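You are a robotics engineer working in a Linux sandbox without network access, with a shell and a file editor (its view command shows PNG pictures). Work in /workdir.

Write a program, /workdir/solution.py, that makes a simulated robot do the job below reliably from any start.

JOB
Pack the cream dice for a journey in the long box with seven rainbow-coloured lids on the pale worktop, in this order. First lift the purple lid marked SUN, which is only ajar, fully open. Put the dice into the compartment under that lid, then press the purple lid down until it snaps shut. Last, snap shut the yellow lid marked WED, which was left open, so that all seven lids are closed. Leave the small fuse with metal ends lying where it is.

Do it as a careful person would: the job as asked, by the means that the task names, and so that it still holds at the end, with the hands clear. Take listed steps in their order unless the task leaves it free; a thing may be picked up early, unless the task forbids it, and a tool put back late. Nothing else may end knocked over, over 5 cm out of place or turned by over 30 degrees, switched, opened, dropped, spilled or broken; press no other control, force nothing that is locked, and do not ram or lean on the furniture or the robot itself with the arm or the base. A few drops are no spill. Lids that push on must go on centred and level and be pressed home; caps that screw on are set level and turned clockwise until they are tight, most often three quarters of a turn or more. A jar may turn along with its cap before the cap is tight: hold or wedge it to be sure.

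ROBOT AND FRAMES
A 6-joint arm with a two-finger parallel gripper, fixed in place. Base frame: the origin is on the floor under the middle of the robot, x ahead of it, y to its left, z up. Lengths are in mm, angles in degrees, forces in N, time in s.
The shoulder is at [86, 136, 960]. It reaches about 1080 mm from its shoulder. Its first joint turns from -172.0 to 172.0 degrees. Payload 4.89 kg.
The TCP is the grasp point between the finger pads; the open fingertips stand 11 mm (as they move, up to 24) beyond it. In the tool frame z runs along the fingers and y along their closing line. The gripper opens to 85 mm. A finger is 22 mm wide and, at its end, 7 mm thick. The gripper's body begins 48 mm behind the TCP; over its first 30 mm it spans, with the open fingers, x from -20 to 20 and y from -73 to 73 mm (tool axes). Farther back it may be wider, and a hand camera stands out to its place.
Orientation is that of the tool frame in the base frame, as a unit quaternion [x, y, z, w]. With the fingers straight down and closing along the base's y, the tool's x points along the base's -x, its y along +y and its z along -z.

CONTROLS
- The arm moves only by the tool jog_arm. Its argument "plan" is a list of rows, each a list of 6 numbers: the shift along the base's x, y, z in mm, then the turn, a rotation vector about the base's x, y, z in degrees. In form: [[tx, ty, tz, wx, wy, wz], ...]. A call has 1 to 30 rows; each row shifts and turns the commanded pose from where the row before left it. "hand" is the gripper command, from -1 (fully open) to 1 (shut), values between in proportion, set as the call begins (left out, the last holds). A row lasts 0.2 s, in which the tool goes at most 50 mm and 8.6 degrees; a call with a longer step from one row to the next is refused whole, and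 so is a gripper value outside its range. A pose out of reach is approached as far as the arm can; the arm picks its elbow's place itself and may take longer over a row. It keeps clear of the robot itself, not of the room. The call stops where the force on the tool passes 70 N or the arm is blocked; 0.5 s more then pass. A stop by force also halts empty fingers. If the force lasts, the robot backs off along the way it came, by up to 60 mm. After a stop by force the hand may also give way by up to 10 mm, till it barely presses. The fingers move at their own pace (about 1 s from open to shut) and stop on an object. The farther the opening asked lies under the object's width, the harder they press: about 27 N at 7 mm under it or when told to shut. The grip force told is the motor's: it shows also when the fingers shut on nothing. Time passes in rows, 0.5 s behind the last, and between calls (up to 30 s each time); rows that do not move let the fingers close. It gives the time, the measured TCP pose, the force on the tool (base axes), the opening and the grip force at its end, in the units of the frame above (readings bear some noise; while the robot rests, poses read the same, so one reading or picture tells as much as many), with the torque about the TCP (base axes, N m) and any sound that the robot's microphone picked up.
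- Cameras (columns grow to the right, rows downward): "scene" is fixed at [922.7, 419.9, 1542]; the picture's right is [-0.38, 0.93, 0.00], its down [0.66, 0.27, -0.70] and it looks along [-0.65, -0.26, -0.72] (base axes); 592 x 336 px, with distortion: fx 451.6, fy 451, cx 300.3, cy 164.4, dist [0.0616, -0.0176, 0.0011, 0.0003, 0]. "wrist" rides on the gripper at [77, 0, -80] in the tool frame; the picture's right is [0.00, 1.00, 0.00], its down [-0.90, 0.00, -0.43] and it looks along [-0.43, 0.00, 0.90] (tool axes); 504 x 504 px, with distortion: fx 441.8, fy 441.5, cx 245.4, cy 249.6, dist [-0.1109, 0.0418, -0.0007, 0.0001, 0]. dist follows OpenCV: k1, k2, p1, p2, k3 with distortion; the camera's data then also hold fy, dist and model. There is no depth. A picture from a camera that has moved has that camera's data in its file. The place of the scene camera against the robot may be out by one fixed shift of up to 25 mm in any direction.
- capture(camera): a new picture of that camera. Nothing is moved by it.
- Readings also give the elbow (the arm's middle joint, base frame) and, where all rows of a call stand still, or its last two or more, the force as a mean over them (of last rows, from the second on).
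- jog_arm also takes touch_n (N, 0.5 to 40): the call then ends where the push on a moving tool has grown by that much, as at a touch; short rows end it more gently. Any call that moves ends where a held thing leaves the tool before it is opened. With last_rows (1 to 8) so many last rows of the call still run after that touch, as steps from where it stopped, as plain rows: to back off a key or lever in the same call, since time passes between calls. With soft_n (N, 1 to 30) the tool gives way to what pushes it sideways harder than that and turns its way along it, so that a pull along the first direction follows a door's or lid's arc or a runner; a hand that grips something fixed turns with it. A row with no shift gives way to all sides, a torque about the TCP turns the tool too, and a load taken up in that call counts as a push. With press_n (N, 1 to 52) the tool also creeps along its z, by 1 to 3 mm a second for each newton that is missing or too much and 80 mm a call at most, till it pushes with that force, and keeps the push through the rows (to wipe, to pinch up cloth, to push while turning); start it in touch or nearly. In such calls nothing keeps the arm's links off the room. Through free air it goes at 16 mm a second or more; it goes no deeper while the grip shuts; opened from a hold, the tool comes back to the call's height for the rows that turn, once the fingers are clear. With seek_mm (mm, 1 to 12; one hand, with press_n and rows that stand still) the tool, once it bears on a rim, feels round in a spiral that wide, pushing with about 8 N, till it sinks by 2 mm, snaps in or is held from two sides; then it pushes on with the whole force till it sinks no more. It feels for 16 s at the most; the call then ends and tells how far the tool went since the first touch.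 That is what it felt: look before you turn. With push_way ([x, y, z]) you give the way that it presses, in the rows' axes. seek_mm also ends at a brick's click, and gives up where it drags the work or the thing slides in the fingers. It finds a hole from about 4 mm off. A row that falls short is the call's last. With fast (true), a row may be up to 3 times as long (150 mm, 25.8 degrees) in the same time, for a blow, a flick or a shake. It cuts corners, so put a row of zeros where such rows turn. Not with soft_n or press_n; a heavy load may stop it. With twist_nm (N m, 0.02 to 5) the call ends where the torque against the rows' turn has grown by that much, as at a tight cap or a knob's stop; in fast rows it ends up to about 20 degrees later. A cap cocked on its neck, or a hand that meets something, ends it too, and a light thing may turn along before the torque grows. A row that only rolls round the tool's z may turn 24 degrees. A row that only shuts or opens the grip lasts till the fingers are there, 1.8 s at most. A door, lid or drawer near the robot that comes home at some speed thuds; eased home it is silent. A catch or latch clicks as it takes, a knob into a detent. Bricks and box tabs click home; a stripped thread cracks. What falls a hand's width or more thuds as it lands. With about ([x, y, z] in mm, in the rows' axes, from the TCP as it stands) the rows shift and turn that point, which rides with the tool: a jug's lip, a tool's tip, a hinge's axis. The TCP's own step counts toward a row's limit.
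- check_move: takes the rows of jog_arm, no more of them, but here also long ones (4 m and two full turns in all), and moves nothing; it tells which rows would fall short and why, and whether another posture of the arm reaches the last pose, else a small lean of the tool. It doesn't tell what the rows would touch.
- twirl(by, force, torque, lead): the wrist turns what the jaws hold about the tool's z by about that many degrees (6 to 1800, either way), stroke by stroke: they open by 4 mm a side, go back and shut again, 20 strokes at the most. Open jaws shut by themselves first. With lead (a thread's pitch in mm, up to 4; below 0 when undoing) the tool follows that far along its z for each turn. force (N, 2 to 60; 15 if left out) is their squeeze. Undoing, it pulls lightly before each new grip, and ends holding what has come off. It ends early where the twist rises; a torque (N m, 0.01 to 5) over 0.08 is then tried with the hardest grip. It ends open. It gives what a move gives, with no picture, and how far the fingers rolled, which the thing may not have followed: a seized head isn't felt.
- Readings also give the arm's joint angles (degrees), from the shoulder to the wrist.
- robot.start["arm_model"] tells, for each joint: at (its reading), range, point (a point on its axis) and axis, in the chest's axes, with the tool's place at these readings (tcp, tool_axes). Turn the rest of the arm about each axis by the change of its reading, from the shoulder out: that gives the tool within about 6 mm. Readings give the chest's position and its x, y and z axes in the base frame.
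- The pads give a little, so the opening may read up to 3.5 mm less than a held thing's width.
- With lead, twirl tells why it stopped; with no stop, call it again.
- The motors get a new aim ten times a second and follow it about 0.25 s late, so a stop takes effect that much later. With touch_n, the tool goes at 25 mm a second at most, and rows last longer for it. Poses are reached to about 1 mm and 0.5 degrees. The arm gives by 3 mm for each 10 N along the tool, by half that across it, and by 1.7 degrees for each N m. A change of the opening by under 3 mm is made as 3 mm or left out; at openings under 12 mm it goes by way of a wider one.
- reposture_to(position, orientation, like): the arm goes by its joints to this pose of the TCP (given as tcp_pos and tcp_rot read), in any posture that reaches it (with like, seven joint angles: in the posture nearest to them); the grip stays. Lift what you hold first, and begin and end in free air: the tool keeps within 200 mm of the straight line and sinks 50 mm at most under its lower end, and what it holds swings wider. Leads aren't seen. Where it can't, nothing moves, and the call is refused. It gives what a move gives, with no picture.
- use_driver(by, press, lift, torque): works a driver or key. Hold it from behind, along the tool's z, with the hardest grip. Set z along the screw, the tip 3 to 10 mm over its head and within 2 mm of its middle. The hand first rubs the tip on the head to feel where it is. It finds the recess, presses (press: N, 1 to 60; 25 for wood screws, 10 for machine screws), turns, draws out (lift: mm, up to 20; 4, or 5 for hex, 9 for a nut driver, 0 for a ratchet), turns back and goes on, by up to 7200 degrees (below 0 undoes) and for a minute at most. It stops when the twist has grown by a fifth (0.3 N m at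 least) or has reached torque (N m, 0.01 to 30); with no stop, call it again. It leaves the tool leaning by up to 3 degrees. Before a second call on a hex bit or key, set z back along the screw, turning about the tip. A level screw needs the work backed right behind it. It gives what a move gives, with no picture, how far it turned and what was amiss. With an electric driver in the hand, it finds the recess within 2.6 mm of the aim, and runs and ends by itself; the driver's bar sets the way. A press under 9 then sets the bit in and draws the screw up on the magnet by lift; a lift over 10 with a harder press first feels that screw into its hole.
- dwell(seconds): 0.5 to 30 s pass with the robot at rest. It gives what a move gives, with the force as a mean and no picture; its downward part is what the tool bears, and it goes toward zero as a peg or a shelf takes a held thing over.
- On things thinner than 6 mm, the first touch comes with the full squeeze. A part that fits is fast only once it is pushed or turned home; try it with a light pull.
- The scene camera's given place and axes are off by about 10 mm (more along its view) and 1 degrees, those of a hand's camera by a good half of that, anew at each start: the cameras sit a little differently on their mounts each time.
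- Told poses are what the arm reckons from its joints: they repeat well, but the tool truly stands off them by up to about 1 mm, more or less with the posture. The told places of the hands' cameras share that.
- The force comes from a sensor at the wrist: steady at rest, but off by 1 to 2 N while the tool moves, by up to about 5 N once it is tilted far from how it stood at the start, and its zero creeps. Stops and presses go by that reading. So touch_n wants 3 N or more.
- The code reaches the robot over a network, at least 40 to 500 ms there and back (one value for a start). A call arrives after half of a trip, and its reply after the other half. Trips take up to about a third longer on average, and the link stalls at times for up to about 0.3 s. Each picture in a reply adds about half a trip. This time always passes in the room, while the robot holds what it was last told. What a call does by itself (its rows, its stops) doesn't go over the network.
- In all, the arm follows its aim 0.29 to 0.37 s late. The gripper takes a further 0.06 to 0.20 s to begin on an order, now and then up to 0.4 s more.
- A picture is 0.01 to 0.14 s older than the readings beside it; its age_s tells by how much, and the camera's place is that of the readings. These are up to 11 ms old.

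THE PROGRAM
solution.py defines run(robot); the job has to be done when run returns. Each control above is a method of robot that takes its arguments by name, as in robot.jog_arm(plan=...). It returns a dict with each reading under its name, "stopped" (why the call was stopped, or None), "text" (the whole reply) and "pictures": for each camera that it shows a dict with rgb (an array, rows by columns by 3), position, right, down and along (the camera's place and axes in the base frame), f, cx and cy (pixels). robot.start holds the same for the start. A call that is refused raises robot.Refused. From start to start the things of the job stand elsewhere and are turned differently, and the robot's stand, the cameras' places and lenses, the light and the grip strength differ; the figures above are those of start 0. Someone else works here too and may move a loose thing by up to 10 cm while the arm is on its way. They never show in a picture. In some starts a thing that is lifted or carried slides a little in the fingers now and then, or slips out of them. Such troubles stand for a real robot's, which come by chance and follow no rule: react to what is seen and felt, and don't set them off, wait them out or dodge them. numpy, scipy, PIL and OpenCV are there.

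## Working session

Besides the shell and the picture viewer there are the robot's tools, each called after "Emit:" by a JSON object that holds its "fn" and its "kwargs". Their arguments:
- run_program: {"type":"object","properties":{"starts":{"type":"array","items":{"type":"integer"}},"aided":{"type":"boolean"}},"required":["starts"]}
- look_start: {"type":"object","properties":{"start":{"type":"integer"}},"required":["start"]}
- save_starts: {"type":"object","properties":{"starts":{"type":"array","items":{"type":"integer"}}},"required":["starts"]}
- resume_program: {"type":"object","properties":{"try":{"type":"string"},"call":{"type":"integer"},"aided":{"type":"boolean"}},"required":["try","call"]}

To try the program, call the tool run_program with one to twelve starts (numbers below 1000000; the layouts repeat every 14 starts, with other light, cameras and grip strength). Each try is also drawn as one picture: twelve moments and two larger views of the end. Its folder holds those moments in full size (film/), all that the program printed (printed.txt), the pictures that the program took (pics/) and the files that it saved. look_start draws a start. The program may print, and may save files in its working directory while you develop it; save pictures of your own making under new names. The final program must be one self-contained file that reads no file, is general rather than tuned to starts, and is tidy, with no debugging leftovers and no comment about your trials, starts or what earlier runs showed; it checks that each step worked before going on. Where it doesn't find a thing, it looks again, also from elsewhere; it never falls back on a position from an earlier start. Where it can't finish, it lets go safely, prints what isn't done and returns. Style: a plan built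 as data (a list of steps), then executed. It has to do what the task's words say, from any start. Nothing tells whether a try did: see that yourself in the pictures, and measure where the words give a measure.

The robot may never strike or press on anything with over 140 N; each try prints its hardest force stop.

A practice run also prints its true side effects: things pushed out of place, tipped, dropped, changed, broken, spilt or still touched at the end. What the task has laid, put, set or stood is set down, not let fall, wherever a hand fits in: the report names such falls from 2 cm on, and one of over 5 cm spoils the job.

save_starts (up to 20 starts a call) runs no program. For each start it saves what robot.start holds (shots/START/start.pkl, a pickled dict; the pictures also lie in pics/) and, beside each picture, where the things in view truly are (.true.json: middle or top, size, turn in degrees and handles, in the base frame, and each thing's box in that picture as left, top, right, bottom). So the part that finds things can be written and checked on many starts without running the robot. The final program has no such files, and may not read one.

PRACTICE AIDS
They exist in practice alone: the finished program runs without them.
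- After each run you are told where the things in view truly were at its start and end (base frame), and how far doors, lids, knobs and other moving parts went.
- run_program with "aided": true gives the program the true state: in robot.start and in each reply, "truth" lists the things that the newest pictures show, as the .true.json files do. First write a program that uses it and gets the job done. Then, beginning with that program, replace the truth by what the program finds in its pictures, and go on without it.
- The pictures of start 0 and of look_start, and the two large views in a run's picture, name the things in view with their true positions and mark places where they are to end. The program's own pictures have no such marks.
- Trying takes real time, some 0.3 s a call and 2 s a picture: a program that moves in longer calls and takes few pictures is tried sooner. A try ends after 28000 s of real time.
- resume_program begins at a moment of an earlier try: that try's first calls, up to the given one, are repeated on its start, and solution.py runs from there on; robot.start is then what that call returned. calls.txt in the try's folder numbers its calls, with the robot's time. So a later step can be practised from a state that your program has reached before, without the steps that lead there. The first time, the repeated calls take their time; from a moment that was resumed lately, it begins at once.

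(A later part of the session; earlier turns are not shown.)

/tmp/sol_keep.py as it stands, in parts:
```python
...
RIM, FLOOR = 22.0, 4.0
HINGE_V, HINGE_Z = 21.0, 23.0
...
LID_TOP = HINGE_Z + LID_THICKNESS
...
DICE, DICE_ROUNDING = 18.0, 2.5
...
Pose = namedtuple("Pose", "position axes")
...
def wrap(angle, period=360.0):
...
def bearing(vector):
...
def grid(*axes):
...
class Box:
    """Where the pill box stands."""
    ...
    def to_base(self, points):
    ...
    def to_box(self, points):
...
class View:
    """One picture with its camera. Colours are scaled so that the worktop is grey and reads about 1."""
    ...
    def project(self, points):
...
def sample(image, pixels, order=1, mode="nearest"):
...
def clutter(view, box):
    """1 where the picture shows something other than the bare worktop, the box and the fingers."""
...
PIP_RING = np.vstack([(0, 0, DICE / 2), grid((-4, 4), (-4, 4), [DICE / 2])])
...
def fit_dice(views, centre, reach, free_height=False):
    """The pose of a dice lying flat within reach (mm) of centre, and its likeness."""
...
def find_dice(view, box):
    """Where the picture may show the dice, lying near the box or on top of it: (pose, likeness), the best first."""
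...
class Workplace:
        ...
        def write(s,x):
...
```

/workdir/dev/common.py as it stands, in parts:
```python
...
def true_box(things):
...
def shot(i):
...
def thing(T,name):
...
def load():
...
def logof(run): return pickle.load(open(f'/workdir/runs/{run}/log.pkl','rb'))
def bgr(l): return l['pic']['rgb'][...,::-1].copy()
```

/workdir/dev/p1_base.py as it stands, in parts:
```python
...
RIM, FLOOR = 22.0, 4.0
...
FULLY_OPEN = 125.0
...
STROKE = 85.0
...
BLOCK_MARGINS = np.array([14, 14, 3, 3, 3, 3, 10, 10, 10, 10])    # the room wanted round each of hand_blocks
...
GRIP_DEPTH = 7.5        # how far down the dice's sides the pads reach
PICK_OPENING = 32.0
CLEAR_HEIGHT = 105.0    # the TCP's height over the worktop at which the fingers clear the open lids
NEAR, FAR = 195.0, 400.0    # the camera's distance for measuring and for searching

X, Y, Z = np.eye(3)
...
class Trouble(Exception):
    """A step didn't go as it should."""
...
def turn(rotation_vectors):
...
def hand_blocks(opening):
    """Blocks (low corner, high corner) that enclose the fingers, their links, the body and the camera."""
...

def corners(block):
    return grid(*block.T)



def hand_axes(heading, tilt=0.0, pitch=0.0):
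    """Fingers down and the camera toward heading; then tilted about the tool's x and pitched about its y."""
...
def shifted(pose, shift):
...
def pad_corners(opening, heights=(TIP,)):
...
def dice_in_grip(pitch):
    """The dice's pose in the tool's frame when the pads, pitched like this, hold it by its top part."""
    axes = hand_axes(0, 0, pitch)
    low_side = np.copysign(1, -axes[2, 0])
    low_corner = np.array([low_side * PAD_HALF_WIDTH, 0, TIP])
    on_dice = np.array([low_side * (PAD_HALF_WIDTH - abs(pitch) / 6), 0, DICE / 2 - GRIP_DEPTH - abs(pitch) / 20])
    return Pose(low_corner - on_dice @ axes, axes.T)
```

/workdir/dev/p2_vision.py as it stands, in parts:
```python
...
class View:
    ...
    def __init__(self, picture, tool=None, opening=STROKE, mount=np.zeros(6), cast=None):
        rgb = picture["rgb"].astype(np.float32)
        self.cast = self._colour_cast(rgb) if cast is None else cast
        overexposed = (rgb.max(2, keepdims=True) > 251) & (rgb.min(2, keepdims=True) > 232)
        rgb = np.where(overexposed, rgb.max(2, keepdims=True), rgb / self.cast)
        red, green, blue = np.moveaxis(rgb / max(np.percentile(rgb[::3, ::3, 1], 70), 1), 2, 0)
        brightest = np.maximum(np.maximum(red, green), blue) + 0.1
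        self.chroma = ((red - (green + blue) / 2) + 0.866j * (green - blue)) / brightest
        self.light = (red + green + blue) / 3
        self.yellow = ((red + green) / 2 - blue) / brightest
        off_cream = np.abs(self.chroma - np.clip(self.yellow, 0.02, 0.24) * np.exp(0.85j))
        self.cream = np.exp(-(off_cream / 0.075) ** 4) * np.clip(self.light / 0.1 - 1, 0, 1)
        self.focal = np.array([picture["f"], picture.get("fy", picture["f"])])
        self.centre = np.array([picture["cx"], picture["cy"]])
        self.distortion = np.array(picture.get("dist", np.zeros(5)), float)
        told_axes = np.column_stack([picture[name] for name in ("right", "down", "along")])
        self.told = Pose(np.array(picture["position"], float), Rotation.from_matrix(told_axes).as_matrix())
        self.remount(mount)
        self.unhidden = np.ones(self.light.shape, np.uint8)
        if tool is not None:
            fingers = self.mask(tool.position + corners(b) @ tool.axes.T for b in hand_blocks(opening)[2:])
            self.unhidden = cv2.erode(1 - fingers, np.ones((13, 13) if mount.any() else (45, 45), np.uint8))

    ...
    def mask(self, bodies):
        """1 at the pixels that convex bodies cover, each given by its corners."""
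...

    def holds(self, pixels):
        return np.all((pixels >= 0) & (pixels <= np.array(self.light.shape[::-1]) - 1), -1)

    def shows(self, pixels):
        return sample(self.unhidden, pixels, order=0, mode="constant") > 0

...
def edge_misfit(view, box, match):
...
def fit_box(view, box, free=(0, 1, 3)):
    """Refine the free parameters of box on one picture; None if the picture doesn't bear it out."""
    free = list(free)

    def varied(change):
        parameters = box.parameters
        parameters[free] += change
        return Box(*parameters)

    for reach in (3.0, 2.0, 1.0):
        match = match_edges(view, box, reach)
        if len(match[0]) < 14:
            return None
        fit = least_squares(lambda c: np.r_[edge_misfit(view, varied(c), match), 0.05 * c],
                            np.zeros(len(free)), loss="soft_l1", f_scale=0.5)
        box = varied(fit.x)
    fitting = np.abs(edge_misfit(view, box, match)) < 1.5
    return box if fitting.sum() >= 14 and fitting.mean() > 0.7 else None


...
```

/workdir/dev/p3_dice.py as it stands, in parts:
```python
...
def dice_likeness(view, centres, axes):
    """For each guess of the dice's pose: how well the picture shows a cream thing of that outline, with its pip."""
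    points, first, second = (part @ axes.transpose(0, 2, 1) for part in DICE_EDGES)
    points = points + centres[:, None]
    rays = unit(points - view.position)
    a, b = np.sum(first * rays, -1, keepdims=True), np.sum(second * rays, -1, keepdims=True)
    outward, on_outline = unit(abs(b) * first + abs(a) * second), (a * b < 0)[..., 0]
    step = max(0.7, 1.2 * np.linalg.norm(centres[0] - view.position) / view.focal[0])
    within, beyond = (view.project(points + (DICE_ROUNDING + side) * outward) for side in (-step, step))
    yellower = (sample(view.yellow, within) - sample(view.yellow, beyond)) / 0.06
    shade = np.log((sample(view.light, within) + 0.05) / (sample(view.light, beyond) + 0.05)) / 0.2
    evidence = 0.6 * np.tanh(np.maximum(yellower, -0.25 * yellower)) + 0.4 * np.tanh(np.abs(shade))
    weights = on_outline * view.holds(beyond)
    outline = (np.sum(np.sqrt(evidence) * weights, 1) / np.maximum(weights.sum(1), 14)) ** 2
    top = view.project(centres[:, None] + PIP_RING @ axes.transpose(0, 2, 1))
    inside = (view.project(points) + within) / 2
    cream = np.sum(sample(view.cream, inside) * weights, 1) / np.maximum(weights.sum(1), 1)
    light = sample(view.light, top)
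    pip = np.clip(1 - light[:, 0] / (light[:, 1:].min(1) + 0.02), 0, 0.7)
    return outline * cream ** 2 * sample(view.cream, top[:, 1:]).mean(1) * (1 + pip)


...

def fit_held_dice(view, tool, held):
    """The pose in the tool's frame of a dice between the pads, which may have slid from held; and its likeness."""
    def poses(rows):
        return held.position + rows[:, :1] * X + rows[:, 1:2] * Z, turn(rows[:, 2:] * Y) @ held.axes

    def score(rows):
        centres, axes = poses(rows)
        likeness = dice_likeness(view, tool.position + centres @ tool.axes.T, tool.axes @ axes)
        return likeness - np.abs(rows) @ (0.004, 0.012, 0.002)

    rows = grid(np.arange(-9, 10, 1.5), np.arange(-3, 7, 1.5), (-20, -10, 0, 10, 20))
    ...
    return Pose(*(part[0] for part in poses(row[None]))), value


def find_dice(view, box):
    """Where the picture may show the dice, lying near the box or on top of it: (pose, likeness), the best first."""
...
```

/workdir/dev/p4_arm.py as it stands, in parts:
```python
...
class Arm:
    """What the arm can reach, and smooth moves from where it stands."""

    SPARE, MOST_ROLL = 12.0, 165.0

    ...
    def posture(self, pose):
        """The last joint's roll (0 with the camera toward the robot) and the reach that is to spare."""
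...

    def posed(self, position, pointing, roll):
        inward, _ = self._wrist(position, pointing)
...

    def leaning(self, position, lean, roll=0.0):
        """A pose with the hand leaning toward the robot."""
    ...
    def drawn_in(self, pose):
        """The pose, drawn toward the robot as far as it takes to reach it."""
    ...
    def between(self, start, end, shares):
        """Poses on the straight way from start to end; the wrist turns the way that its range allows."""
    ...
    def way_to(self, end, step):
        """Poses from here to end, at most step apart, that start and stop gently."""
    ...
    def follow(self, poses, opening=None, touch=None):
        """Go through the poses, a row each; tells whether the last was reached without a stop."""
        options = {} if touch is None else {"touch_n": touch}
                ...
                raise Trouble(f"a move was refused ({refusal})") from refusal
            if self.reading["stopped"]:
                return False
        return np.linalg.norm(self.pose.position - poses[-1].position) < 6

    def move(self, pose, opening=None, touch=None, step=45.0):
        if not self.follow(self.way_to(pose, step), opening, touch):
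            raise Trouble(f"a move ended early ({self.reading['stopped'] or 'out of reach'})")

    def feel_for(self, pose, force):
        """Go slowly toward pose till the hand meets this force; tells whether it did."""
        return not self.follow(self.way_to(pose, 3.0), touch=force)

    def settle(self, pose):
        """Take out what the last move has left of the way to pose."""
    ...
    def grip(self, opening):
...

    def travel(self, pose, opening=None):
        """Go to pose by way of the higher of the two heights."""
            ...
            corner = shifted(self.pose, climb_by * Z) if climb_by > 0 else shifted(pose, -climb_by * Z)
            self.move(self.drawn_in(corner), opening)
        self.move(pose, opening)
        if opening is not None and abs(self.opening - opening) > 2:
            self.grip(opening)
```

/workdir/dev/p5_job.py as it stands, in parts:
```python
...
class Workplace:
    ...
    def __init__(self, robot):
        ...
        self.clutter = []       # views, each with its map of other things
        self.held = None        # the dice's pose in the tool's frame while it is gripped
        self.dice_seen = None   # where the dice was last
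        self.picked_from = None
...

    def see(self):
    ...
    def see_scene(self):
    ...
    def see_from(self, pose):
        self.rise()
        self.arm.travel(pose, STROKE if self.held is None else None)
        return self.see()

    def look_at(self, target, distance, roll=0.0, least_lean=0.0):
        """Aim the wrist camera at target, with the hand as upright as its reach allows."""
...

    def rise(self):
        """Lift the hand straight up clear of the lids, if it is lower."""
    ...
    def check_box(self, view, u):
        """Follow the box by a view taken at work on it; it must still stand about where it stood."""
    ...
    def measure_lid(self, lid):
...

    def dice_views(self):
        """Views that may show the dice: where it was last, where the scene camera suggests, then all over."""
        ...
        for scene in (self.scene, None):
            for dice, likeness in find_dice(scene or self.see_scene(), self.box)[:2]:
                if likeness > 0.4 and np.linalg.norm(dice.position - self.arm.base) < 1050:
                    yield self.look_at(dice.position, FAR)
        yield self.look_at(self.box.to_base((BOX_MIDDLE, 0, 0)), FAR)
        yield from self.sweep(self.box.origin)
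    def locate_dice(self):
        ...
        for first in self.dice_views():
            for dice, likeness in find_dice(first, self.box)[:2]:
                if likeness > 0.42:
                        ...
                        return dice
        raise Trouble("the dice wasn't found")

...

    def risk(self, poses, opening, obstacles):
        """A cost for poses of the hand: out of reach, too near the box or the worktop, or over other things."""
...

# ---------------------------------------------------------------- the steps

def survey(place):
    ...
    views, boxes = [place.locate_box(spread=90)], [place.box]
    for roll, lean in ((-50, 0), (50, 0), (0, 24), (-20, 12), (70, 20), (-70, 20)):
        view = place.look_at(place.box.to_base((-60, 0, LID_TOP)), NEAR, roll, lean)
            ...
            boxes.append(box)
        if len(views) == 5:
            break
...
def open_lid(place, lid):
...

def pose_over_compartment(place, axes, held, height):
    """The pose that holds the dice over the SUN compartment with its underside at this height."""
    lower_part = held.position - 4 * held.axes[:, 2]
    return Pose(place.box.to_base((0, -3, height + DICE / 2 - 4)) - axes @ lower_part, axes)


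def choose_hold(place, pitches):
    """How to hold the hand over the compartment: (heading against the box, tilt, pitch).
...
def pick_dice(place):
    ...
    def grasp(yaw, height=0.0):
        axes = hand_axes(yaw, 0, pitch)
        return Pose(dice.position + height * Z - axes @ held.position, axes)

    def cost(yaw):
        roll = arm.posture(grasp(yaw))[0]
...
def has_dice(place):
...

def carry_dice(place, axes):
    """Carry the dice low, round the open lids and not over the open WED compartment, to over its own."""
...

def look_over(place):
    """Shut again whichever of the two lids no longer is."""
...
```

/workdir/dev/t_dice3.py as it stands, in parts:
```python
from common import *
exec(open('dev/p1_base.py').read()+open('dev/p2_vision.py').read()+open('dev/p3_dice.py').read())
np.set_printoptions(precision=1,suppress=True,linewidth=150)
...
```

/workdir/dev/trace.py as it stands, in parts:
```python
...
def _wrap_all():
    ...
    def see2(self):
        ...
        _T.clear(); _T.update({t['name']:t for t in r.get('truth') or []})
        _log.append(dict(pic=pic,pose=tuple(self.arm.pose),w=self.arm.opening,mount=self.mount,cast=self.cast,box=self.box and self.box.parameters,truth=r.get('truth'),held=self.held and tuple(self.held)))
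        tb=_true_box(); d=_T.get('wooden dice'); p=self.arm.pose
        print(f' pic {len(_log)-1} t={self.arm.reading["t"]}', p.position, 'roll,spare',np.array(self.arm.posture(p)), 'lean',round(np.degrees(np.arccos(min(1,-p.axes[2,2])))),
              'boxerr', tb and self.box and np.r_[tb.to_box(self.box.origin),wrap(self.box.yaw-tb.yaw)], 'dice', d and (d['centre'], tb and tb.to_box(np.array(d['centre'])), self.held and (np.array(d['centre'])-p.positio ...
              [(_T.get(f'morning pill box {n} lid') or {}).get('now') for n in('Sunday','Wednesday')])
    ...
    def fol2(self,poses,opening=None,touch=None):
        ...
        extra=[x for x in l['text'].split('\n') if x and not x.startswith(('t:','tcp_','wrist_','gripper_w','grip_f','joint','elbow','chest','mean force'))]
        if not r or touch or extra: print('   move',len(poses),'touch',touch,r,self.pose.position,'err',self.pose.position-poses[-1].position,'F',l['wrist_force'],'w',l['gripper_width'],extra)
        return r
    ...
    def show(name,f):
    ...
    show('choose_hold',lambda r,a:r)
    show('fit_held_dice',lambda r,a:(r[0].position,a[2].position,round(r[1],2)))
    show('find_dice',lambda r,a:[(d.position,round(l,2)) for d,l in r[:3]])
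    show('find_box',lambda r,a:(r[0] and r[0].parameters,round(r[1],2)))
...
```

Emit:
{"fn": "run_program", "kwargs": {"starts": [8], "aided": true}}

```text
start 8: the program ran to its end; ended at 7 s after 80 calls; force stops 0; side effects: none; picture: runs/010_start8/film.png
truly, at the start (base frame, mm): morning pill box Sunday lid middle [626.0, 529.0, 947.0], turned to 35.0 degrees (shut 0.0, open 125.0); wooden dice middle [367.0, 490.0, 919.0], turned -13.0 degrees; pill box top [629.0, 531.0, 912.0], turned 126.0 degrees; morning pill box Wednesday lid middle [667.0, 430.0, 954.0], turned to 110.0 degrees (shut 0.0, open 125.0); thirteen amp fuse middle [520.0, 580.0, 913.0], turned -90.0 degrees; washing-up sponge middle [370.0, 670.0, 926.0]; morning pill box Saturday lid middle [645.0, 510.0, 934.0], turned to -0.0 degrees (shut 0.0, open 125.0); morning pill box Friday lid middle [660.0, 489.0, 934.0], turned to -0.0 degrees (shut 0.0, open 125.0); morning pill box Thursday lid middle [676.0, 468.0, 934.0], turned to -0.0 degrees (shut 0.0, open 125.0); morning pill box middle [675.0, 468.0, 921.0], turned 126.0 degrees; morning pill box Tuesday lid middle [707.0, 427.0, 934.0], turned to -0.0 degrees (shut 0.0, open 125.0); morning pill box Monday lid middle [722.0, 406.0, 934.0], turned to -0.0 degrees (shut 0.0, open 125.0)
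truly, at the end (base frame, mm): morning pill box Sunday lid middle [626.0, 529.0, 947.0], turned to 35.0 degrees (shut 0.0, open 125.0); wooden dice middle [367.0, 490.0, 919.0], turned -13.0 degrees; pill box top [629.0, 531.0, 912.0], turned 126.0 degrees; morning pill box Wednesday lid middle [667.0, 430.0, 954.0], turned to 110.0 degrees (shut 0.0, open 125.0); thirteen amp fuse middle [520.0, 580.0, 913.0], turned -90.0 degrees; washing-up sponge middle [370.0, 670.0, 926.0]; morning pill box Saturday lid middle [645.0, 510.0, 934.0], turned to -0.0 degrees (shut 0.0, open 125.0); morning pill box Friday lid middle [660.0, 489.0, 934.0], turned to -0.0 degrees (shut 0.0, open 125.0); morning pill box Thursday lid middle [676.0, 468.0, 934.0], turned to -0.0 degrees (shut 0.0, open 125.0); morning pill box middle [675.0, 468.0, 921.0], turned 126.0 degrees; morning pill box Tuesday lid middle [707.0, 427.0, 934.0], turned to -0.0 degrees (shut 0.0, open 125.0); morning pill box Monday lid middle [722.0, 406.0, 934.0], turned to -0.0 degrees (shut 0.0, open 125.0)
truly, parts that move: morning pill box Sunday lid turns from 0 (shut) to 125 (open) degrees: 35 at the start, 35 to 35 on the way, 35 at the end; morning pill box Wednesday lid turns from 0 (shut) to 125 (open) degrees: 110 at the start, 110 to 110 on the way, 110 at the end; morning pill box Saturday lid turns from 0 (shut) to 125 (open) degrees: -0 at the start, -0 to -0 on the way, -0 at the end; morning pill box Friday lid turns from 0 (shut) to 125 (open) degrees: -0 at the start, -0 to -0 on the way, -0 at the end; morning pill box Thursday lid turns from 0 (shut) to 125 (open) degrees: -0 at the start, -0 to -0 on the way, -0 at the end; morning pill box Tuesday lid turns from 0 (shut) to 125 (open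) degrees: -0 at the start, -0 to -0 on the way, -0 at the end; morning pill box Monday lid turns from 0 (shut) to 125 (open) degrees: -0 at the start, -0 to -0 on the way, -0 at the end
]], 'top_z': 942.0}, {'name': 'morning pill box Saturday lid', 'centre': [645.0, 510.0, 934.0], 'handles': [[663.0, 523.0, 933.0]], 'moves': 'turns', 'axis': [0.59, -0.81, 0.0], 'pivot': [627.0, 497.0, 933.0], 'now': -0.0, 'shut_open': [0.0, 125.0]}, {'name': 'morning pill box Friday lid', 'centre': [660.0, 489.0, 934.0], 'handles': [[678.0, 502.0, 933.0]], 'moves': 'turns', 'axis': [0.59, -0.81, 0.0], 'pivot': [643.0, 476.0, 933.0], 'now': -0.0, 'shut_open': [0.0, 125.0]}, {'name': 'morning pill box Thursday lid', 'centre': [676.0, 468.0, 934.0], 'handles': [[694.0, 481.0, 933.0]], 'moves': 'turns', 'axis': [0.59, -0.81, 0.0], 'pivot': [658.0, 455.0, 933.0], 'now': -0.0, 'shut_open': [0.0, 125.0]}, {'name': 'morning pill box', 'centre': [675.0, 468.0, 921.0], 'size': [184.0, 42.0, 22.0], 'yaw': 126.0, 'tilt': 0, 'foot_top_z': [910.0, 932.0]}, {'name': 'morning pill box Tuesday lid', 'centre': [707.0, 427.0, 934.0], 'handles': [[724.0, 440.0, 933.0]], 'moves': 'turns', 'axis': [0.59, -0.81, 0.0], 'pivot': [689.0, 414.0, 933.0], 'now': -0.0, 'shut_open': [0.0, 125.0]}, {'name': 'morning pill box Monday lid', 'centre': [722.0, 406.0, 934.0], 'handles': [[740.0, 419.0, 933.0]], 'moves': 'turns', 'axis': [0.59, -0.81, 0.0], 'pivot': [704.0, 393.0, 933.0], 'now': -0.0, 'shut_open': [0.0, 125.0]}], 'pictures': {}}
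b20 z945:  lean-14: [] lean0: 180 lean14: 220 lean28: 260
b20 z1030:  lean-14: [] lean0: [] lean14: [] lean28: []
b20 z1130:  lean-14: [] lean0: [] lean14: [] lean28: []
b20 z1200:  lean-14: [] lean0: [] lean14: [] lean28: []
b20 z1270:  lean-14: [] lean0: [] lean14: [] lean28: []
b50 z945:  lean-14: [] lean0: 180 lean14: 220 lean28: 260
b50 z1030:  lean-14: [] lean0: [] lean14: [] lean28: 340
b50 z1130:  lean-14: [] lean0: [] lean14: [] lean28: 420
b50 z1200:  lean-14: [] lean0: [] lean14: [] lean28: 420
b50 z1270:  lean-14: [] lean0: [] lean14: [] lean28: []
b80 z945:  lean-14: 300 lean0: 340 lean14: 380 lean28: 380
b80 z1030:  lean-14: 320 lean0: 380 lean14: 420 lean28: 440
b80 z1130:  lean-14: 320 lean0: 380 lean14: 440 lean28: 480
b80 z1200:  lean-14: 320 lean0: 380 lean14: 440 lean28: 480
b80 z1270:  lean-14: 300 lean0: 360 lean14: 420 lean28: 480
b110 z945:  lean-14: 320 lean0: 380 lean14: 420 lean28: 440
b110 z1030:  lean-14: 360 lean0: 420 lean14: 460 lean28: 500
b110 z1130:  lean-14: 360 lean0: 440 lean14: 500 lean28: 540
b110 z1200:  lean-14: 360 lean0: 420 lean14: 500 lean28: 540
b110 z1270:  lean-14: 340 lean0: 420 lean14: 480 lean28: 540
```

```bash
cd /workdir && head -c 900 runs/010_start8/printed.txt; cp /tmp/sol_keep.py solution.py; python3 - <<'E'
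import pickle,numpy as np
L=pickle.load(open('/workdir/dev/layouts.pkl','rb'))
print(type(L), len(L))
k=list(L)[0] if isinstance(L,dict) else 0
x=L[k]; print(type(x))
for t in (x.values() if isinstance(x,dict) else x):
    if 'lid' not in t['name']: print({a:b for a,b in t.items() if a not in('box',)})
E
```

```text
{'stopped': None, 'text': 'every row is in reach', 'every row is in reach': '', 'truth': [{'name': 'morning pill box Sunday lid', 'centre': [626.0, 529.0, 947.0], 'handles': [[641.0, 540.0, 958.0]], 'moves': 'turns', 'axis': [0.59, -0.81, 0.0], 'pivot': [612.0, 518.0, 933.0], 'now': 35.0, 'shut_open': [0.0, 125.0]}, {'name': 'wooden dice', 'centre': [367.0, 490.0, 919.0], 'size': [18.0, 18.0, 18.0], 'yaw': -13.0, 'tilt': 0, 'foot_top_z': [910.0, 928.0]}, {'name': 'pill box', 'top': [629.0, 531.0, 912.0], 'size': [18.0, 32.0], 'yaw': 126.0}, {'name': 'morning pill box Wednesday lid', 'centre': [667.0, 430.0, 954.0], 'handles': [[662.0, 426.0, 975.0]], 'moves': 'turns', 'axis': [0.59, -0.81, 0.0], 'pivot': [674.0, 434.0, 933.0], 'now': 110.0, 'shut_open': [0.0, 125.0]}, {'name': 'thirteen amp fuse', 'centre': [520.0, 580.0, 913.0], 'size': [7.0, 25.0, 6.0], 'yaw': -90.0, 'tilt': 0, 'foot_t<class 'dict'> 14
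<class 'dict'>
{'name': 'wooden dice', 'centre': [371.0, 277.0, 919.0], 'size': [18.0, 18.0, 18.0], 'yaw': -56.0, 'tilt': 0, 'foot_top_z': [910.0, 928.0]}
{'name': 'pill box', 'top': [565.0, 404.0, 912.0], 'size': [18.0, 32.0], 'yaw': 51.0}
{'name': 'morning pill box', 'centre': [516.0, 343.0, 921.0], 'size': [184.0, 42.0, 22.0], 'yaw': 51.0, 'tilt': 0, 'foot_top_z': [910.0, 932.0]}Traceback (most recent call last):
  File "<stdin>", line 7, in <module>
IndexError: only integers, slices (`:`), ellipsis (`...`), numpy.newaxis (`None`) and integer or boolean arrays are valid indices
```

```bash
cd /workdir && cat > dev/t8.py <<'E'
from common import *
exec(load())
np.set_printoptions(precision=0, suppress=True, linewidth=170)
L=pickle.load(open('/workdir/dev/layouts.pkl','rb'))
print([ (n,type(t).__name__) for n,t in L[0].items() if 'lid' not in n])
for i in range(14):
    T=[t for t in L[i].values() if isinstance(t,dict)]
    b=Box(*true_box(T)); d=np.array(thing(T,'wooden dice')['centre']); f=thing(T,'thirteen amp fuse')
    rel=d-(60,0,0)
    print(i,'dice box',b.to_box(d)[:2],'r,b',np.array([np.hypot(*rel[:2]),bearing(rel)]),'fuse',f and b.to_box(np.array(f['centre']))[:2], f and round(np.linalg.norm(f['centre']-d)), 'SUN r,b',np.array([np.hypot(*(b.origin[:2]-(60,0))),bearing(b.origin-(60,0,0))]),'yaw-b',round(wrap(b.yaw-bearing(b.origin-(60,0,0)))))
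for t in L[9].values():
    if isinstance(t,dict) and 'lid' not in t['name']: print({k:v for k,v in t.items() if k in('name','centre','size','foot_top_z','top_z','yaw')})
E
python3 dev/t8.py
```

```text
[('wooden dice', 'dict'), ('pill box', 'dict'), ('morning pill box', 'dict'), ('box', 'ndarray'), ('aim', 'list'), ('tcp', 'list'), ('thirteen amp fuse', 'dict'), ('washing-up sponge', 'dict'), ('filter jug funnel', 'dict'), ('washing-up liquid', 'dict'), ('filter jug', 'dict'), ('box of fruit tea', 'dict')]
0 dice box [-220.   72.] r,b [416.  42.] fuse [-31. 161.] 209 SUN r,b [646.  39.] yaw-b 13
1 dice box [-220. -174.] r,b [656.  44.] fuse [-271. -223.] 71 SUN r,b [786.  24.] yaw-b -91
2 dice box [-258. -157.] r,b [533.  60.] fuse [-229.   -2.] 158 SUN r,b [651.  32.] yaw-b -85
3 dice box [ -78. -296.] r,b [665.  62.] fuse [ -77. -198.] 98 SUN r,b [778.  39.] yaw-b -133
4 dice box [-214.  234.] r,b [656.  58.] fuse [-117.  165.] 119 SUN r,b [758.  34.] yaw-b -12
5 dice box [-115. -338.] r,b [515.  49.] fuse [-220. -243.] 142 SUN r,b [832.  35.] yaw-b -92
6 dice box [-292.   70.] r,b [534.  47.] fuse [-175.  192.] 169 SUN r,b [754.  29.] yaw-b -21
7 dice box [-193.   80.] r,b [681.  47.] fuse [-256.   89.] 64 SUN r,b [705.  30.] yaw-b -52
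8 dice box [123. 235.] r,b [578.  58.] fuse [104.  58.] 178 SUN r,b [778.  43.] yaw-b 83
9 dice box [ -59. -138.] r,b [651.  46.] fuse [-185.  -58.] 149 SUN r,b [800.  46.] yaw-b -64
10 dice box [-214.  323.] r,b [626.  62.] fuse [-87. 213.] 168 SUN r,b [850.  37.] yaw-b 13
11 dice box [-213.  -56.] r,b [782.  48.] fuse [-327.  -70.] 115 SUN r,b [959.  39.] yaw-b -47
12 dice box [-353.  232.] r,b [463.  45.] fuse [-114.  196.] 242 SUN r,b [880.  39.] yaw-b 26
13 dice box [-177.   67.] r,b [787.  40.] fuse [-313.   31.] 140 SUN r,b [830.  27.] yaw-b -50
{'name': 'wooden dice', 'centre': [515.0, 465.0, 919.0], 'size': [18.0, 18.0, 18.0], 'yaw': -98.0, 'foot_top_z': [910.0, 928.0]}
{'name': 'pill box', 'size': [18.0, 32.0], 'yaw': -18.0}
{'name': 'washing-up sponge', 'centre': [270.0, 670.0, 926.0], 'top_z': 942.0}
{'name': 'washing-up liquid', 'centre': [245.0, 780.0, 1022.0], 'size': [78.0, 50.0, 225.0], 'yaw': -90.0, 'foot_top_z': [910.0, 1135.0]}
{'name': 'kitchen sink tap spout', 'centre': [-44.0, 897.0, 1182.0]}
{'name': 'thirteen amp fuse', 'centre': [420.0, 580.0, 913.0], 'size': [7.0, 25.0, 6.0], 'yaw': -90.0, 'foot_top_z': [910.0, 916.0]}
```

```bash
cd /workdir && cat > dev/t9.py <<'E'
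from common import *
exec(load())
np.set_printoptions(precision=2, suppress=True, linewidth=170)
def ratio(v,c,ax):
    top=sample(v.light,v.project(c+PIP_RING[1:]@ax.T)).mean()
    ring=np.array([[np.cos(a),np.sin(a),0] for a in np.arange(12)*np.pi/6])*26+c
    return top, top/np.median(sample(v.light,v.project(ring)))
out=[]
for i in range(54):
    d,T=shot(i); t=thing(T,'wooden dice')
    if not t: continue
    for cam in('scene','wrist'):
        if not thing(json.load(open(f'/workdir/shots/{i}/pics/000_{cam}.true.json'))['things'],'wooden dice'): continue
        v=View(d['pictures'][cam]); p,l=fit_dice([v],np.array(t['centre'],float),25 if cam=='scene' else 12)
        if l>0.55: out.append((cam=='scene',*ratio(v,*p)))
out=np.array(out)
for s in(0,1): print(s,(out[:,0]==s).sum(),np.percentile(out[out[:,0]==s][:,1:],[0,10,50,100],axis=0).T)
for run in('009_start0','009_start8','009_start11'):
    o=[]
    for k,l in enumerate(logof(run)):
        t=thing(l['truth'] or [],'wooden dice')
        if t and t['centre'][2]<925:
            v=View(l['pic'],Pose(*l['pose']),l['w'],l['mount'],l['cast']); p,lk=fit_dice([v],np.array(t['centre'],float),4)
            if lk>0.3:o.append((k,*np.round(ratio(v,*p),2).tolist()))
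    print(run,o[:14])
l=logof('009_start11')
for k in(24,25):
    v=View(l[k]['pic'],Pose(*l[k]['pose']),l[k]['w'],l[k]['mount'],l[k]['cast'])
    for p,lk in find_dice(v,Box(*l[k]['box']))[:2]: print(k,p.position,round(lk,2),np.array(ratio(v,*p)))
E
python3 dev/t9.py
```

```text
0 31 [[1.06 1.09 1.11 1.74]
 [1.01 1.07 1.15 1.26]]
1 40 [[0.66 0.76 1.18 1.44]
 [0.62 0.65 1.1  1.39]]
009_start0 [(0, 1.090000033378601, 1.149999976158142), (9, 1.0800000429153442, 1.1100000143051147), (10, 1.1100000143051147, 1.0700000524520874), (11, 1.090000033378601, 1.1299999952316284), (12, 0.9599999785423279, 1.190000057220459), (13, 0.8500000238418579, 1.149999976158142), (28, 0.9900000095367432, 1.1200000047683716), (29, 1.0399999618530273, 1.149999976158142), (30, 1.0299999713897705, 1.1299999952316284), (31, 1.100000023841858, 1.1100000143051147), (32, 1.1100000143051147, 1.1200000047683716), (33, 1.0, 1.1100000143051147), (34, 0.9399999976158142, 1.159999966621399)]
009_start8 [(9, 1.0700000524520874, 1.059999942779541), (10, 1.059999942779541, 1.0), (11, 1.0800000429153442, 1.059999942779541), (12, 1.0399999618530273, 1.1399999856948853), (15, 1.090000033378601, 1.1100000143051147), (18, 1.1100000143051147, 1.1399999856948853), (21, 1.100000023841858, 1.1200000047683716), (24, 1.090000033378601, 1.1200000047683716), (27, 1.090000033378601, 1.1200000047683716), (30, 1.100000023841858, 1.1299999952316284), (33, 1.100000023841858, 1.1200000047683716)]
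009_start11 [(0, 1.1100000143051147, 1.1100000143051147), (9, 1.090000033378601, 1.1399999856948853), (10, 1.100000023841858, 1.100000023841858), (11, 1.090000033378601, 1.0299999713897705), (12, 1.0700000524520874, 0.9900000095367432), (13, 1.149999976158142, 1.0299999713897705), (19, 1.1200000047683716, 1.399999976158142), (20, 1.100000023841858, 1.3600000143051147), (21, 1.0800000429153442, 1.4299999475479126), (26, 1.090000033378601, 1.440000057220459), (27, 1.0700000524520874, 1.4299999475479126), (28, 1.0800000429153442, 1.4600000381469727), (38, 1.1200000047683716, 1.409999966621399), (39, 1.1100000143051147, 1.4600000381469727)]
24 [750.03 974.44 916.95] 0.73 [0.32 0.72]
24 [984.01 664.98 916.95] 0.4 [0.41 0.88]
25 [755.3  973.07 916.95] 0.68 [0.39 0.86]
25 [ 821.47 1031.99  916.95] 0.32 [0.32 0.75]
```

```bash
cd /workdir && python3 - <<'E'
import re
p='dev/p3_dice.py'; s=open(p).read()
s=s.replace("""    weights = on_outline * view.holds(beyond)
""","""    weights = on_outline * sample(view.window, beyond, order=0, mode="constant")
""")
s=s.replace("""    return outline * cream ** 2 * sample(view.cream, top[:, 1:]).mean(1) * (1 + pip)
""","""    pale = sample(view.cream, top[:, 1:]).mean(1) * np.clip(light[:, 1:].mean(1) / 0.3 - 1, 0, 1)
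    return outline * cream ** 2 * pale * (1 + pip)
""")
a=s.index('def fit_held_dice'); b=s.index('def find_dice')
s=s[:a]+'''def fit_packed_dice(views, box):
    """The pose of a dice in the SUN compartment, by what shows of it through the opening; and its likeness."""
    for view in views:
        view.window = view.mask([box.to_base(grid((-13, 13), (-HINGE_V, HINGE_V), (LID_TOP - 2, LID_TOP + 6)))])
    return fit_dice(views, box.to_base((0, 0, FLOOR + DICE / 2)), 10, free_height=True)


'''+s[b:]
open(p,'w').write(s)
p='dev/p2_vision.py'; s=open(p).read()
s=s.replace("""        self.unhidden = np.ones(self.light.shape, np.uint8)
""","""        self.unhidden = self.window = np.ones(self.light.shape, np.uint8)
""")
a=s.index('    def holds('); b=s.index('    def shows(')
s=s[:a]+s[b:]
s=s.replace("""    fitting = np.abs(edge_misfit(view, box, match)) < 1.5
""","""    pixels_per_mm = view.focal[0] / np.linalg.norm(box.to_base(match[0]) - view.position, axis=1)
    fitting = np.abs(edge_misfit(view, box, match)) < np.maximum(1.5, 0.8 * pixels_per_mm)
""")
open(p,'w').write(s)
E
cat > dev/t10.py <<'E'
from common import *
exec(load())
np.set_printoptions(precision=1, suppress=True, linewidth=170)
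def V(l): return View(l['pic'],Pose(*l['pose']),l['w'],l['mount'],l['cast'])
for run,pairs in(('009_start11',[(7,8),(19,20),(20,21),(26,27),(27,28),(38,39)]),('009_start0',[(7,8),(28,29)]),('009_start8',[(7,8),(13,14)])):
    L=logof(run)
    for pr in pairs:
        vs=[V(L[k]) for k in pr]; b=Box(*L[pr[-1]]['box'])
        d,lk=fit_packed_dice(vs,b); t=thing(L[pr[0]]['truth'],'wooden dice')
        print(run,pr,b.to_box(d.position),round(lk,2),[round(dice_likeness(v,d.position[None],d.axes[None])[0],2) for v in vs], t and true_box and Box(*true_box(L[pr[0]]['truth'])).to_box(np.array(t['centre'])), b.origin[2].round(1))
L=logof('009_start11'); ims=[]
for k in(19,20,26,27):
    v=V(L[k]); b=Box(*L[k]['box']); c=v.project(b.to_base((0,0,20))).astype(int)
    im=bgr(L[k]); im=cv2.copyMakeBorder(im,80,80,80,80,0)[c[1]:c[1]+160,c[0]:c[0]+160]
    ims.append(cv2.resize(im,None,fx=2,fy=2,interpolation=cv2.INTER_CUBIC))
cv2.imwrite('/tmp/m.png',np.hstack(ims))
E
python3 dev/t10.py
```

```text
009_start11 (7, 8) [12.7 -3.5 13.9] 0.0 [np.float64(0.0), np.float64(0.01)] [-214.1  -55.3    9. ] 908.0
009_start11 (19, 20) [-0.2 -4.3 12.6] 1.27 [np.float64(1.18), np.float64(1.36)] [-0.5 -5.1 13. ] 908.0
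009_start11 (20, 21) [-0.1 -4.6 12.6] 1.3 [np.float64(1.38), np.float64(1.22)] [-0.5 -5.1 13. ] 908.0
009_start11 (26, 27) [ 1.  -4.2 12.2] 1.37 [np.float64(1.35), np.float64(1.4)] [-0.5 -5.1 13. ] 908.0
009_start11 (27, 28) [-0.5 -5.1 14.1] 1.37 [np.float64(1.37), np.float64(1.38)] [-0.5 -5.1 13. ] 908.0
009_start11 (38, 39) [-0.5 -4.7 12.8] 1.29 [np.float64(1.22), np.float64(1.37)] [-0.5 -5.1 13. ] 908.0
009_start0 (7, 8) [10.2 -4.6 14.7] 0.0 [np.float64(0.0), np.float64(0.0)] [-219.2   73.     9. ] 909.6
009_start0 (28, 29) [ 1.6  2.6 10.5] 0.02 [np.float64(0.0), np.float64(0.04)] [ -39.  -110.9    9. ] 909.6
009_start8 (7, 8) [17.4  4.  17.3] 0.0 [np.float64(0.01), np.float64(0.0)] [124.5 232.    9. ] 909.3
009_start8 (13, 14) [22.7 -2.8 15.5] 0.01 [np.float64(0.02), np.float64(0.0)] [117.4 317.4   9. ] 909.3
```

View /tmp/m.png

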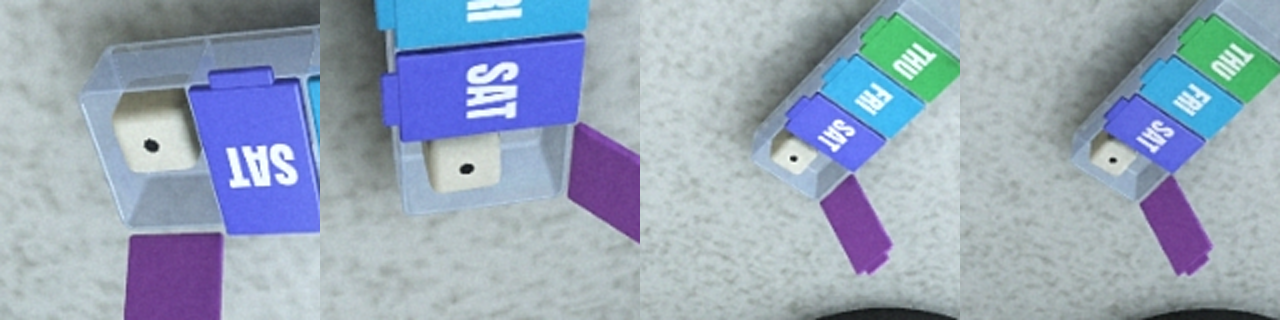

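```bash
cd /workdir && python3 - <<'E'
p='dev/p1_base.py'; s=open(p).read()
s=s.replace("""NEAR, FAR = 195.0, 400.0    # the camera's distance for measuring and for searching
""","""CARRY_HEIGHT = 42.0     # the height of the dice's underside while it is carried
NEAR, FAR = 95.0, 275.0     # the TCP's height over what the camera measures, and over what it searches for
""")
s=s.replace("""def corners(block):
    return grid(*block.T)



""","""def corners(block):
    return grid(*block.T)


""")
s=s.replace("""    return Pose(low_corner - on_dice @ axes, axes.T)
""","""    return low_corner - on_dice @ axes
""").replace('''"""The dice's pose in the tool's frame when''','''"""The dice's middle in the tool's frame when''')
open(p,'w').write(s)

p='dev/p4_arm.py'; s=open(p).read()
s=s.replace("SPARE, MOST_ROLL = 12.0, 165.0","SPARE, MOST_ROLL, BODY_RADIUS = 12.0, 165.0, 410.0")
s=s.replace('''    def posed(self''','''    def is_easy(self, pose):
        """Whether the pose is well within reach and keeps the wrist well off the robot's own body."""
        wrist = pose.position - self.tool_length * pose.axes[:, 2] - self.base
        return self.posture(pose)[1] > 2 * self.SPARE and np.hypot(*wrist[:2]) > self.BODY_RADIUS

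    def posed(self''')
s=s.replace('''    def move(self, pose, opening=None, touch=None, step=45.0):
        if not self.follow(self.way_to(pose, step), opening, touch):
            raise Trouble(f"a move ended early ({self.reading['stopped'] or 'out of reach'})")
''','''    def move(self, pose, opening=None, touch=None, step=45.0, tolerance=6.0):
        stopped = self.follow(self.way_to(pose, step), opening, touch)
        if stopped or np.linalg.norm(self.pose.position - pose.position) > tolerance:
            raise Trouble(f"a move ended early ({stopped or 'out of reach'})")
''')
s=s.replace('''        """Go through the poses, a row each; tells whether the last was reached without a stop."""''','''        """Go through the poses, a row each; tells why the arm stopped on the way, if it did."""''')
s=s.replace('''            if self.reading["stopped"]:
                return False
        return np.linalg.norm(self.pose.position - poses[-1].position) < 6
''','''            if self.reading["stopped"]:
                break
        return self.reading["stopped"]
''')
s=s.replace("return not self.follow(self.way_to(pose, 3.0), touch=force)","return bool(self.follow(self.way_to(pose, 3.0), touch=force))")
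s=s.replace('''    def travel(self, pose, opening=None):''','''    def travel(self, pose, opening=None, tolerance=6.0):''')
s=s.replace('''            self.move(self.drawn_in(corner), opening)
        self.move(pose, opening)
''','''            self.move(self.drawn_in(corner), opening, tolerance=np.inf)
        self.move(pose, opening, tolerance=tolerance)
''')
open(p,'w').write(s)

p='dev/p5_job.py'; s=open(p).read()
s=s.replace("""        self.held = None        # the dice's pose in the tool's frame while it is gripped
""","""        self.held = None        # the dice's middle in the tool's frame while it is gripped
""")
s=s.replace("self.arm.travel(pose, STROKE if self.held is None else None)","self.arm.travel(pose, STROKE if self.held is None else None, tolerance=np.inf)")
a=s.index('    def look_at('); b=s.index('    def rise(')
s=s[:a]+'''    def look_at(self, target, height, roll=0.0, extra_lean=0.0):
        """Aim the wrist camera at target, with the hand leaning by that much more than the arm's reach asks."""
        def pose(lean):
            axes = self.arm.leaning(target, lean, roll).axes
            offset, sight = axes @ self.camera, axes @ self.sight
            return Pose(target - offset + sight * (height + offset[2]) / sight[2], axes)

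        leans = np.array([lean for lean in range(-24, 35, 2) if self.arm.is_easy(pose(lean))] or [24])
        wanted = leans[np.argmin(np.abs(leans))] + extra_lean
        return self.see_from(self.arm.drawn_in(pose(leans[np.argmin(np.abs(leans - wanted))])))

    def sweep(self, toward):
        """Views of the whole work area, from high up and near the robot."""
        middle = bearing(toward - self.arm.base)
        for swing, (radius, lean) in product((0, 22, -22, 44, -44), ((560, 8), (430, 0))):
            position = self.arm.base + turn(Z * (middle + swing)) @ X * radius
            position[2] = self.home.position[2] + 50
            yield self.see_from(self.arm.leaning(position, lean))

'''+s[b:]
s=s.replace("""            for dice, likeness in find_dice(scene or self.see_scene(), self.box)[:2]:
                if likeness > 0.4 and np.linalg.norm(dice.position - self.arm.base) < 1050:
                    yield self.look_at(dice.position, FAR)
""","""            for dice in self.dice_guesses(scene or self.see_scene()):
                yield self.look_at(dice.position, FAR)
""")
s=s.replace('''    def dice_views(self):''','''    def dice_guesses(self, view):
        """The things within reach that look most like the dice in this view."""
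        return [dice for dice, likeness in find_dice(view, self.box)
                if likeness > 0.4 and np.linalg.norm(dice.position - self.arm.base) < self.arm.length + 200][:2]

    def dice_views(self):''')
a=s.index("            for dice, likeness in find_dice(first, self.box)[:2]:"); b=s.index('        raise Trouble("the dice wasn\'t found")')
s=s[:a]+'''            for guess in self.dice_guesses(first):
                second = self.look_at(guess.position, FAR, -50)
                dice, _ = fit_dice([first, second], guess.position, 5)
                if min(dice_likeness(view, dice.position[None], dice.axes[None])[0] for view in (first, second)) > 0.4:
                    self.clutter += [(view, clutter(view, self.box)) for view in (first, second)]
                    self.dice_seen = dice.position
                    return dice
'''+s[b:]
a=s.index("    def risk("); b=s.index("# ---------------------------------------------------------------- the steps")
s=s[:a]+'''    def risk(self, poses, opening, obstacles, margin=0.0):
        """A cost for poses of the hand: out of reach, too near the box or the worktop, or over other things."""
        poses = Pose(*map(np.array, zip(*poses)))
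        roll, spare = self.arm.posture(poses)
        strain = max(Arm.SPARE - spare.min(), 0) + max(np.abs(roll).max() - Arm.MOST_ROLL, 0)
        blocks = hand_blocks(opening)
        local = ((obstacles - poses.position[:, None]) @ poses.axes)[:, :, None]
        gaps = np.maximum(blocks[:, 0] - local, local - blocks[:, 1]).max(-1).min(1)
        crowding = np.maximum(BLOCK_MARGINS + margin - gaps, 0).max(1)
        points = poses.position[:, None] + np.vstack([corners(b) for b in blocks]) @ poses.axes.transpose(0, 2, 1)
        lowness = max(self.box.origin[2] + 50 - points[:, :16, 2].min(), 0)
        points[..., 2] = self.box.origin[2] + 15
        over_things = np.max([sample(things, view.project(points), mode="constant") for view, things in self.clutter], 0)
        return 30 * strain + 10 * crowding.max() + 5 * lowness + 150 * over_things.mean(1).max()


'''+s[b:]
s=s.replace("for roll, lean in ((-50, 0), (50, 0), (0, 24), (-20, 12), (70, 20), (-70, 20)):","for roll, lean in ((-50, 0), (-70, 22), (0, 14), (50, 0), (70, 22), (0, 0), (-20, 10)):")
s=s.replace("        if len(views) == 5:","        if len(views) == 6:")

a=s.index("def pose_over_compartment"); b=s.index("def choose_hold")
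s=s[:a]+'''def pose_over_compartment(place, axes, held, height):
    """The pose that holds the dice over the SUN compartment with its underside at this height."""
    return Pose(place.box.to_base((0, -3, height + DICE / 2)) - axes @ held, axes)


'''+s[b:]
s=s.replace("axes @ held.position, axes)\n\n    def cost(yaw)","axes @ held, axes)\n\n    def cost(yaw)")
a=s.index("def carry_dice"); b=s.index("def look_over")
s=s[:a]+'''def check_grip(place):
    if not has_dice(place):
        raise Trouble("the dice has slipped out of the fingers")


def carry_dice(place, axes):
    """Carry the dice low, round the open lids and not over the open WED compartment, to over its own."""
    arm, box = place.arm, place.box
    end = pose_over_compartment(place, axes, place.held, CARRY_HEIGHT)
    start = arm.drawn_in(shifted(arm.pose, max(end.position[2] - arm.pose.position[2], 15) * Z))
    over_wed = box.to_base(grid(WED.u + np.array([-8, 8]), (-15, 0, 15), [CARRY_HEIGHT]))
    obstacles = np.vstack([place.obstacles(), over_wed])
    obstacles = obstacles[obstacles[:, 2] > box.origin[2] + LID_TOP + 4]
    obstacles = np.vstack([obstacles, obstacles + (DICE - GRIP_DEPTH) * Z])

    def route(spots):
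        """Poses at these spots of the box's frame; the hand has done its turning by the last of them."""
        points = [start.position] + [end.position + box.axes @ (u, v, 0) for u, v in spots]
        lengths = np.cumsum(np.linalg.norm(np.diff(points, axis=0), axis=1))
        turned = arm.between(start, end, lengths / lengths[-1])
        return [start, *(Pose(point, pose.axes) for point, pose in zip(points[1:], turned)), end], lengths[-1]

    def cost(spots):
        poses, length = route(spots)
        poses = [pose for leg in zip(poses, poses[1:]) for pose in arm.between(*leg, np.linspace(0, 1, 25))]
        return place.risk(poses, DICE + 8, obstacles, margin=10) + length / 12

    detours = [()] + [(spot,) for spot in product((-175, -52, 55), (-55, 100))]
    options = [detour + (gate,) for detour in detours for gate in ((0, -50), (-52, 0), (55, 0))]
    for pose in route(min(options, key=cost))[0]:
        arm.move(pose, step=25)
        check_grip(place)


def lower_dice(place, axes):
    """Lower the dice into the compartment till the fingers are just over the box, and let go of it."""
    def room_left():
        pads = arm.pose.position + pad_corners(DICE) @ axes.T
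        return pads[:, 2].min() - place.box.origin[2] - (LID_TOP if abs(axes[:, 1] @ place.box.u) > 0.7 else RIM)

    arm = place.arm
    arm.travel(pose_over_compartment(place, axes, place.held, CARRY_HEIGHT))
    for height in (RIM + 10, RIM + 8):
        check_grip(place)
        place.check_box(place.see(), SUN.u)
        over = pose_over_compartment(place, axes, place.held, height)
        arm.move(over, touch=4, step=6)
    arm.settle(over)
    touched = arm.feel_for(shifted(over, (1 - room_left()) * Z), 3)
    check_grip(place)
    if touched and room_left() > 3.5:
        put_dice_back(place)
        raise Trouble("the dice met the rim")
    arm.grip(arm.opening + 5)
    place.held, place.dice_seen = None, place.box.origin


def put_dice_back(place):
    """Set the dice down where it was picked up, if it is in the hand."""
    if place.held is not None:
        place.rise()
        place.arm.travel(shifted(place.picked_from, 30 * Z))
        place.arm.feel_for(shifted(place.picked_from, -2 * Z), 3)
        place.arm.grip(PICK_OPENING)
        place.held = None


def pack_dice(place):
    """Fetch the dice and set it into the compartment, whose lid must still be open."""
    if place.angles[SUN] < FULLY_OPEN - 15:
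        put_dice_back(place)
        open_lid(place, SUN)
        return
    to_be_fetched = place.held is None
    if to_be_fetched:
        pick_dice(place)
    heading, tilt, pitch = choose_hold(place, [np.degrees(np.arcsin(place.picked_from.axes[2, 0]))])
    axes = hand_axes(place.box.yaw + heading, tilt, pitch)
    try:
        if to_be_fetched:
            carry_dice(place, axes)
        lower_dice(place, axes)
    finally:
        if place.held is not None:
            place.arm.grip(0)
            if not has_dice(place):
                place.held, place.dice_seen = None, np.append(place.arm.pose.position[:2], place.box.origin[2])


def dice_is_packed(place):
    dice, likeness = fit_packed_dice(place.measure_lid(SUN), place.box)
    u, v, z = place.box.to_box(dice.position)
    return place.held is None and likeness > 0.35 and abs(u) < 5 and abs(v) < 13 and z + DICE / 2 < RIM + 4


def withdraw(place):
    """Set the dice back down if it is still held, and take the hand up and away from the box."""
    put_dice_back(place)
    place.rise()
    arm = place.arm
    above = np.append(arm.pose.position[:2], max(place.home.position[2], arm.pose.position[2]))
    arm.move(arm.drawn_in(Pose(above, arm.pose.axes)))


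'''+s[b:]
open(p,'w').write(s)

p='dev/trace.py'; s=open(p).read()
s=s.replace("held=self.held and tuple(self.held)","held=self.held").replace("self.held and (np.array(d['centre'])-p.position)@p.axes","None if self.held is None else (np.array(d['centre'])-p.position)@p.axes")
s=s.replace("if not r or touch or extra: print('   move',len(poses),'touch',touch,r,","if r or extra or (touch and touch!=4): print('   move',len(poses),'touch',touch,")
s=s.replace("    show('fit_held_dice',lambda r,a:(r[0].position,a[2].position,round(r[1],2)))\n","")
open(p,'w').write(s)
E
grep -n "follow(" dev/p*.py; grep -n "held" dev/p5_job.py
```

```text
dev/p4_arm.py:83:    def follow(self, poses, opening=None, touch=None):
dev/p4_arm.py:100:        stopped = self.follow(self.way_to(pose, step), opening, touch)
dev/p4_arm.py:106:        return bool(self.follow(self.way_to(pose, 3.0), touch=force))
dev/p4_arm.py:115:        self.follow([self.pose], opening)
dev/p5_job.py:241:    arm.follow(arm.way_to(arc[0], 4) + arc[1:], touch=15)
19:        self.held = None        # the dice's middle in the tool's frame while it is gripped
33:        self.arm.travel(pose, STROKE if self.held is None else None, tolerance=np.inf)
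271:def pose_over_compartment(place, axes, held, height):
273:    return Pose(place.box.to_base((0, -3, height + DICE / 2)) - axes @ held, axes)
296:    held, obstacles = dice_in_grip(pitch), place.obstacles()
301:        return Pose(dice.position + height * Z - axes @ held, axes)
321:    place.held, place.picked_from = held, arm.pose
336:    end = pose_over_compartment(place, axes, place.held, CARRY_HEIGHT)
369:    arm.travel(pose_over_compartment(place, axes, place.held, CARRY_HEIGHT))
373:        over = pose_over_compartment(place, axes, place.held, height)
382:    place.held, place.dice_seen = None, place.box.origin
387:    if place.held is not None:
392:        place.held = None
401:    to_be_fetched = place.held is None
411:        if place.held is not None:
414:                place.held, place.dice_seen = None, np.append(place.arm.pose.position[:2], place.box.origin[2])
420:    return place.held is None and likeness > 0.35 and abs(u) < 5 and abs(v) < 13 and z + DICE / 2 < RIM + 4
424:    """Set the dice back down if it is still held, and take the hand up and away from the box."""
```

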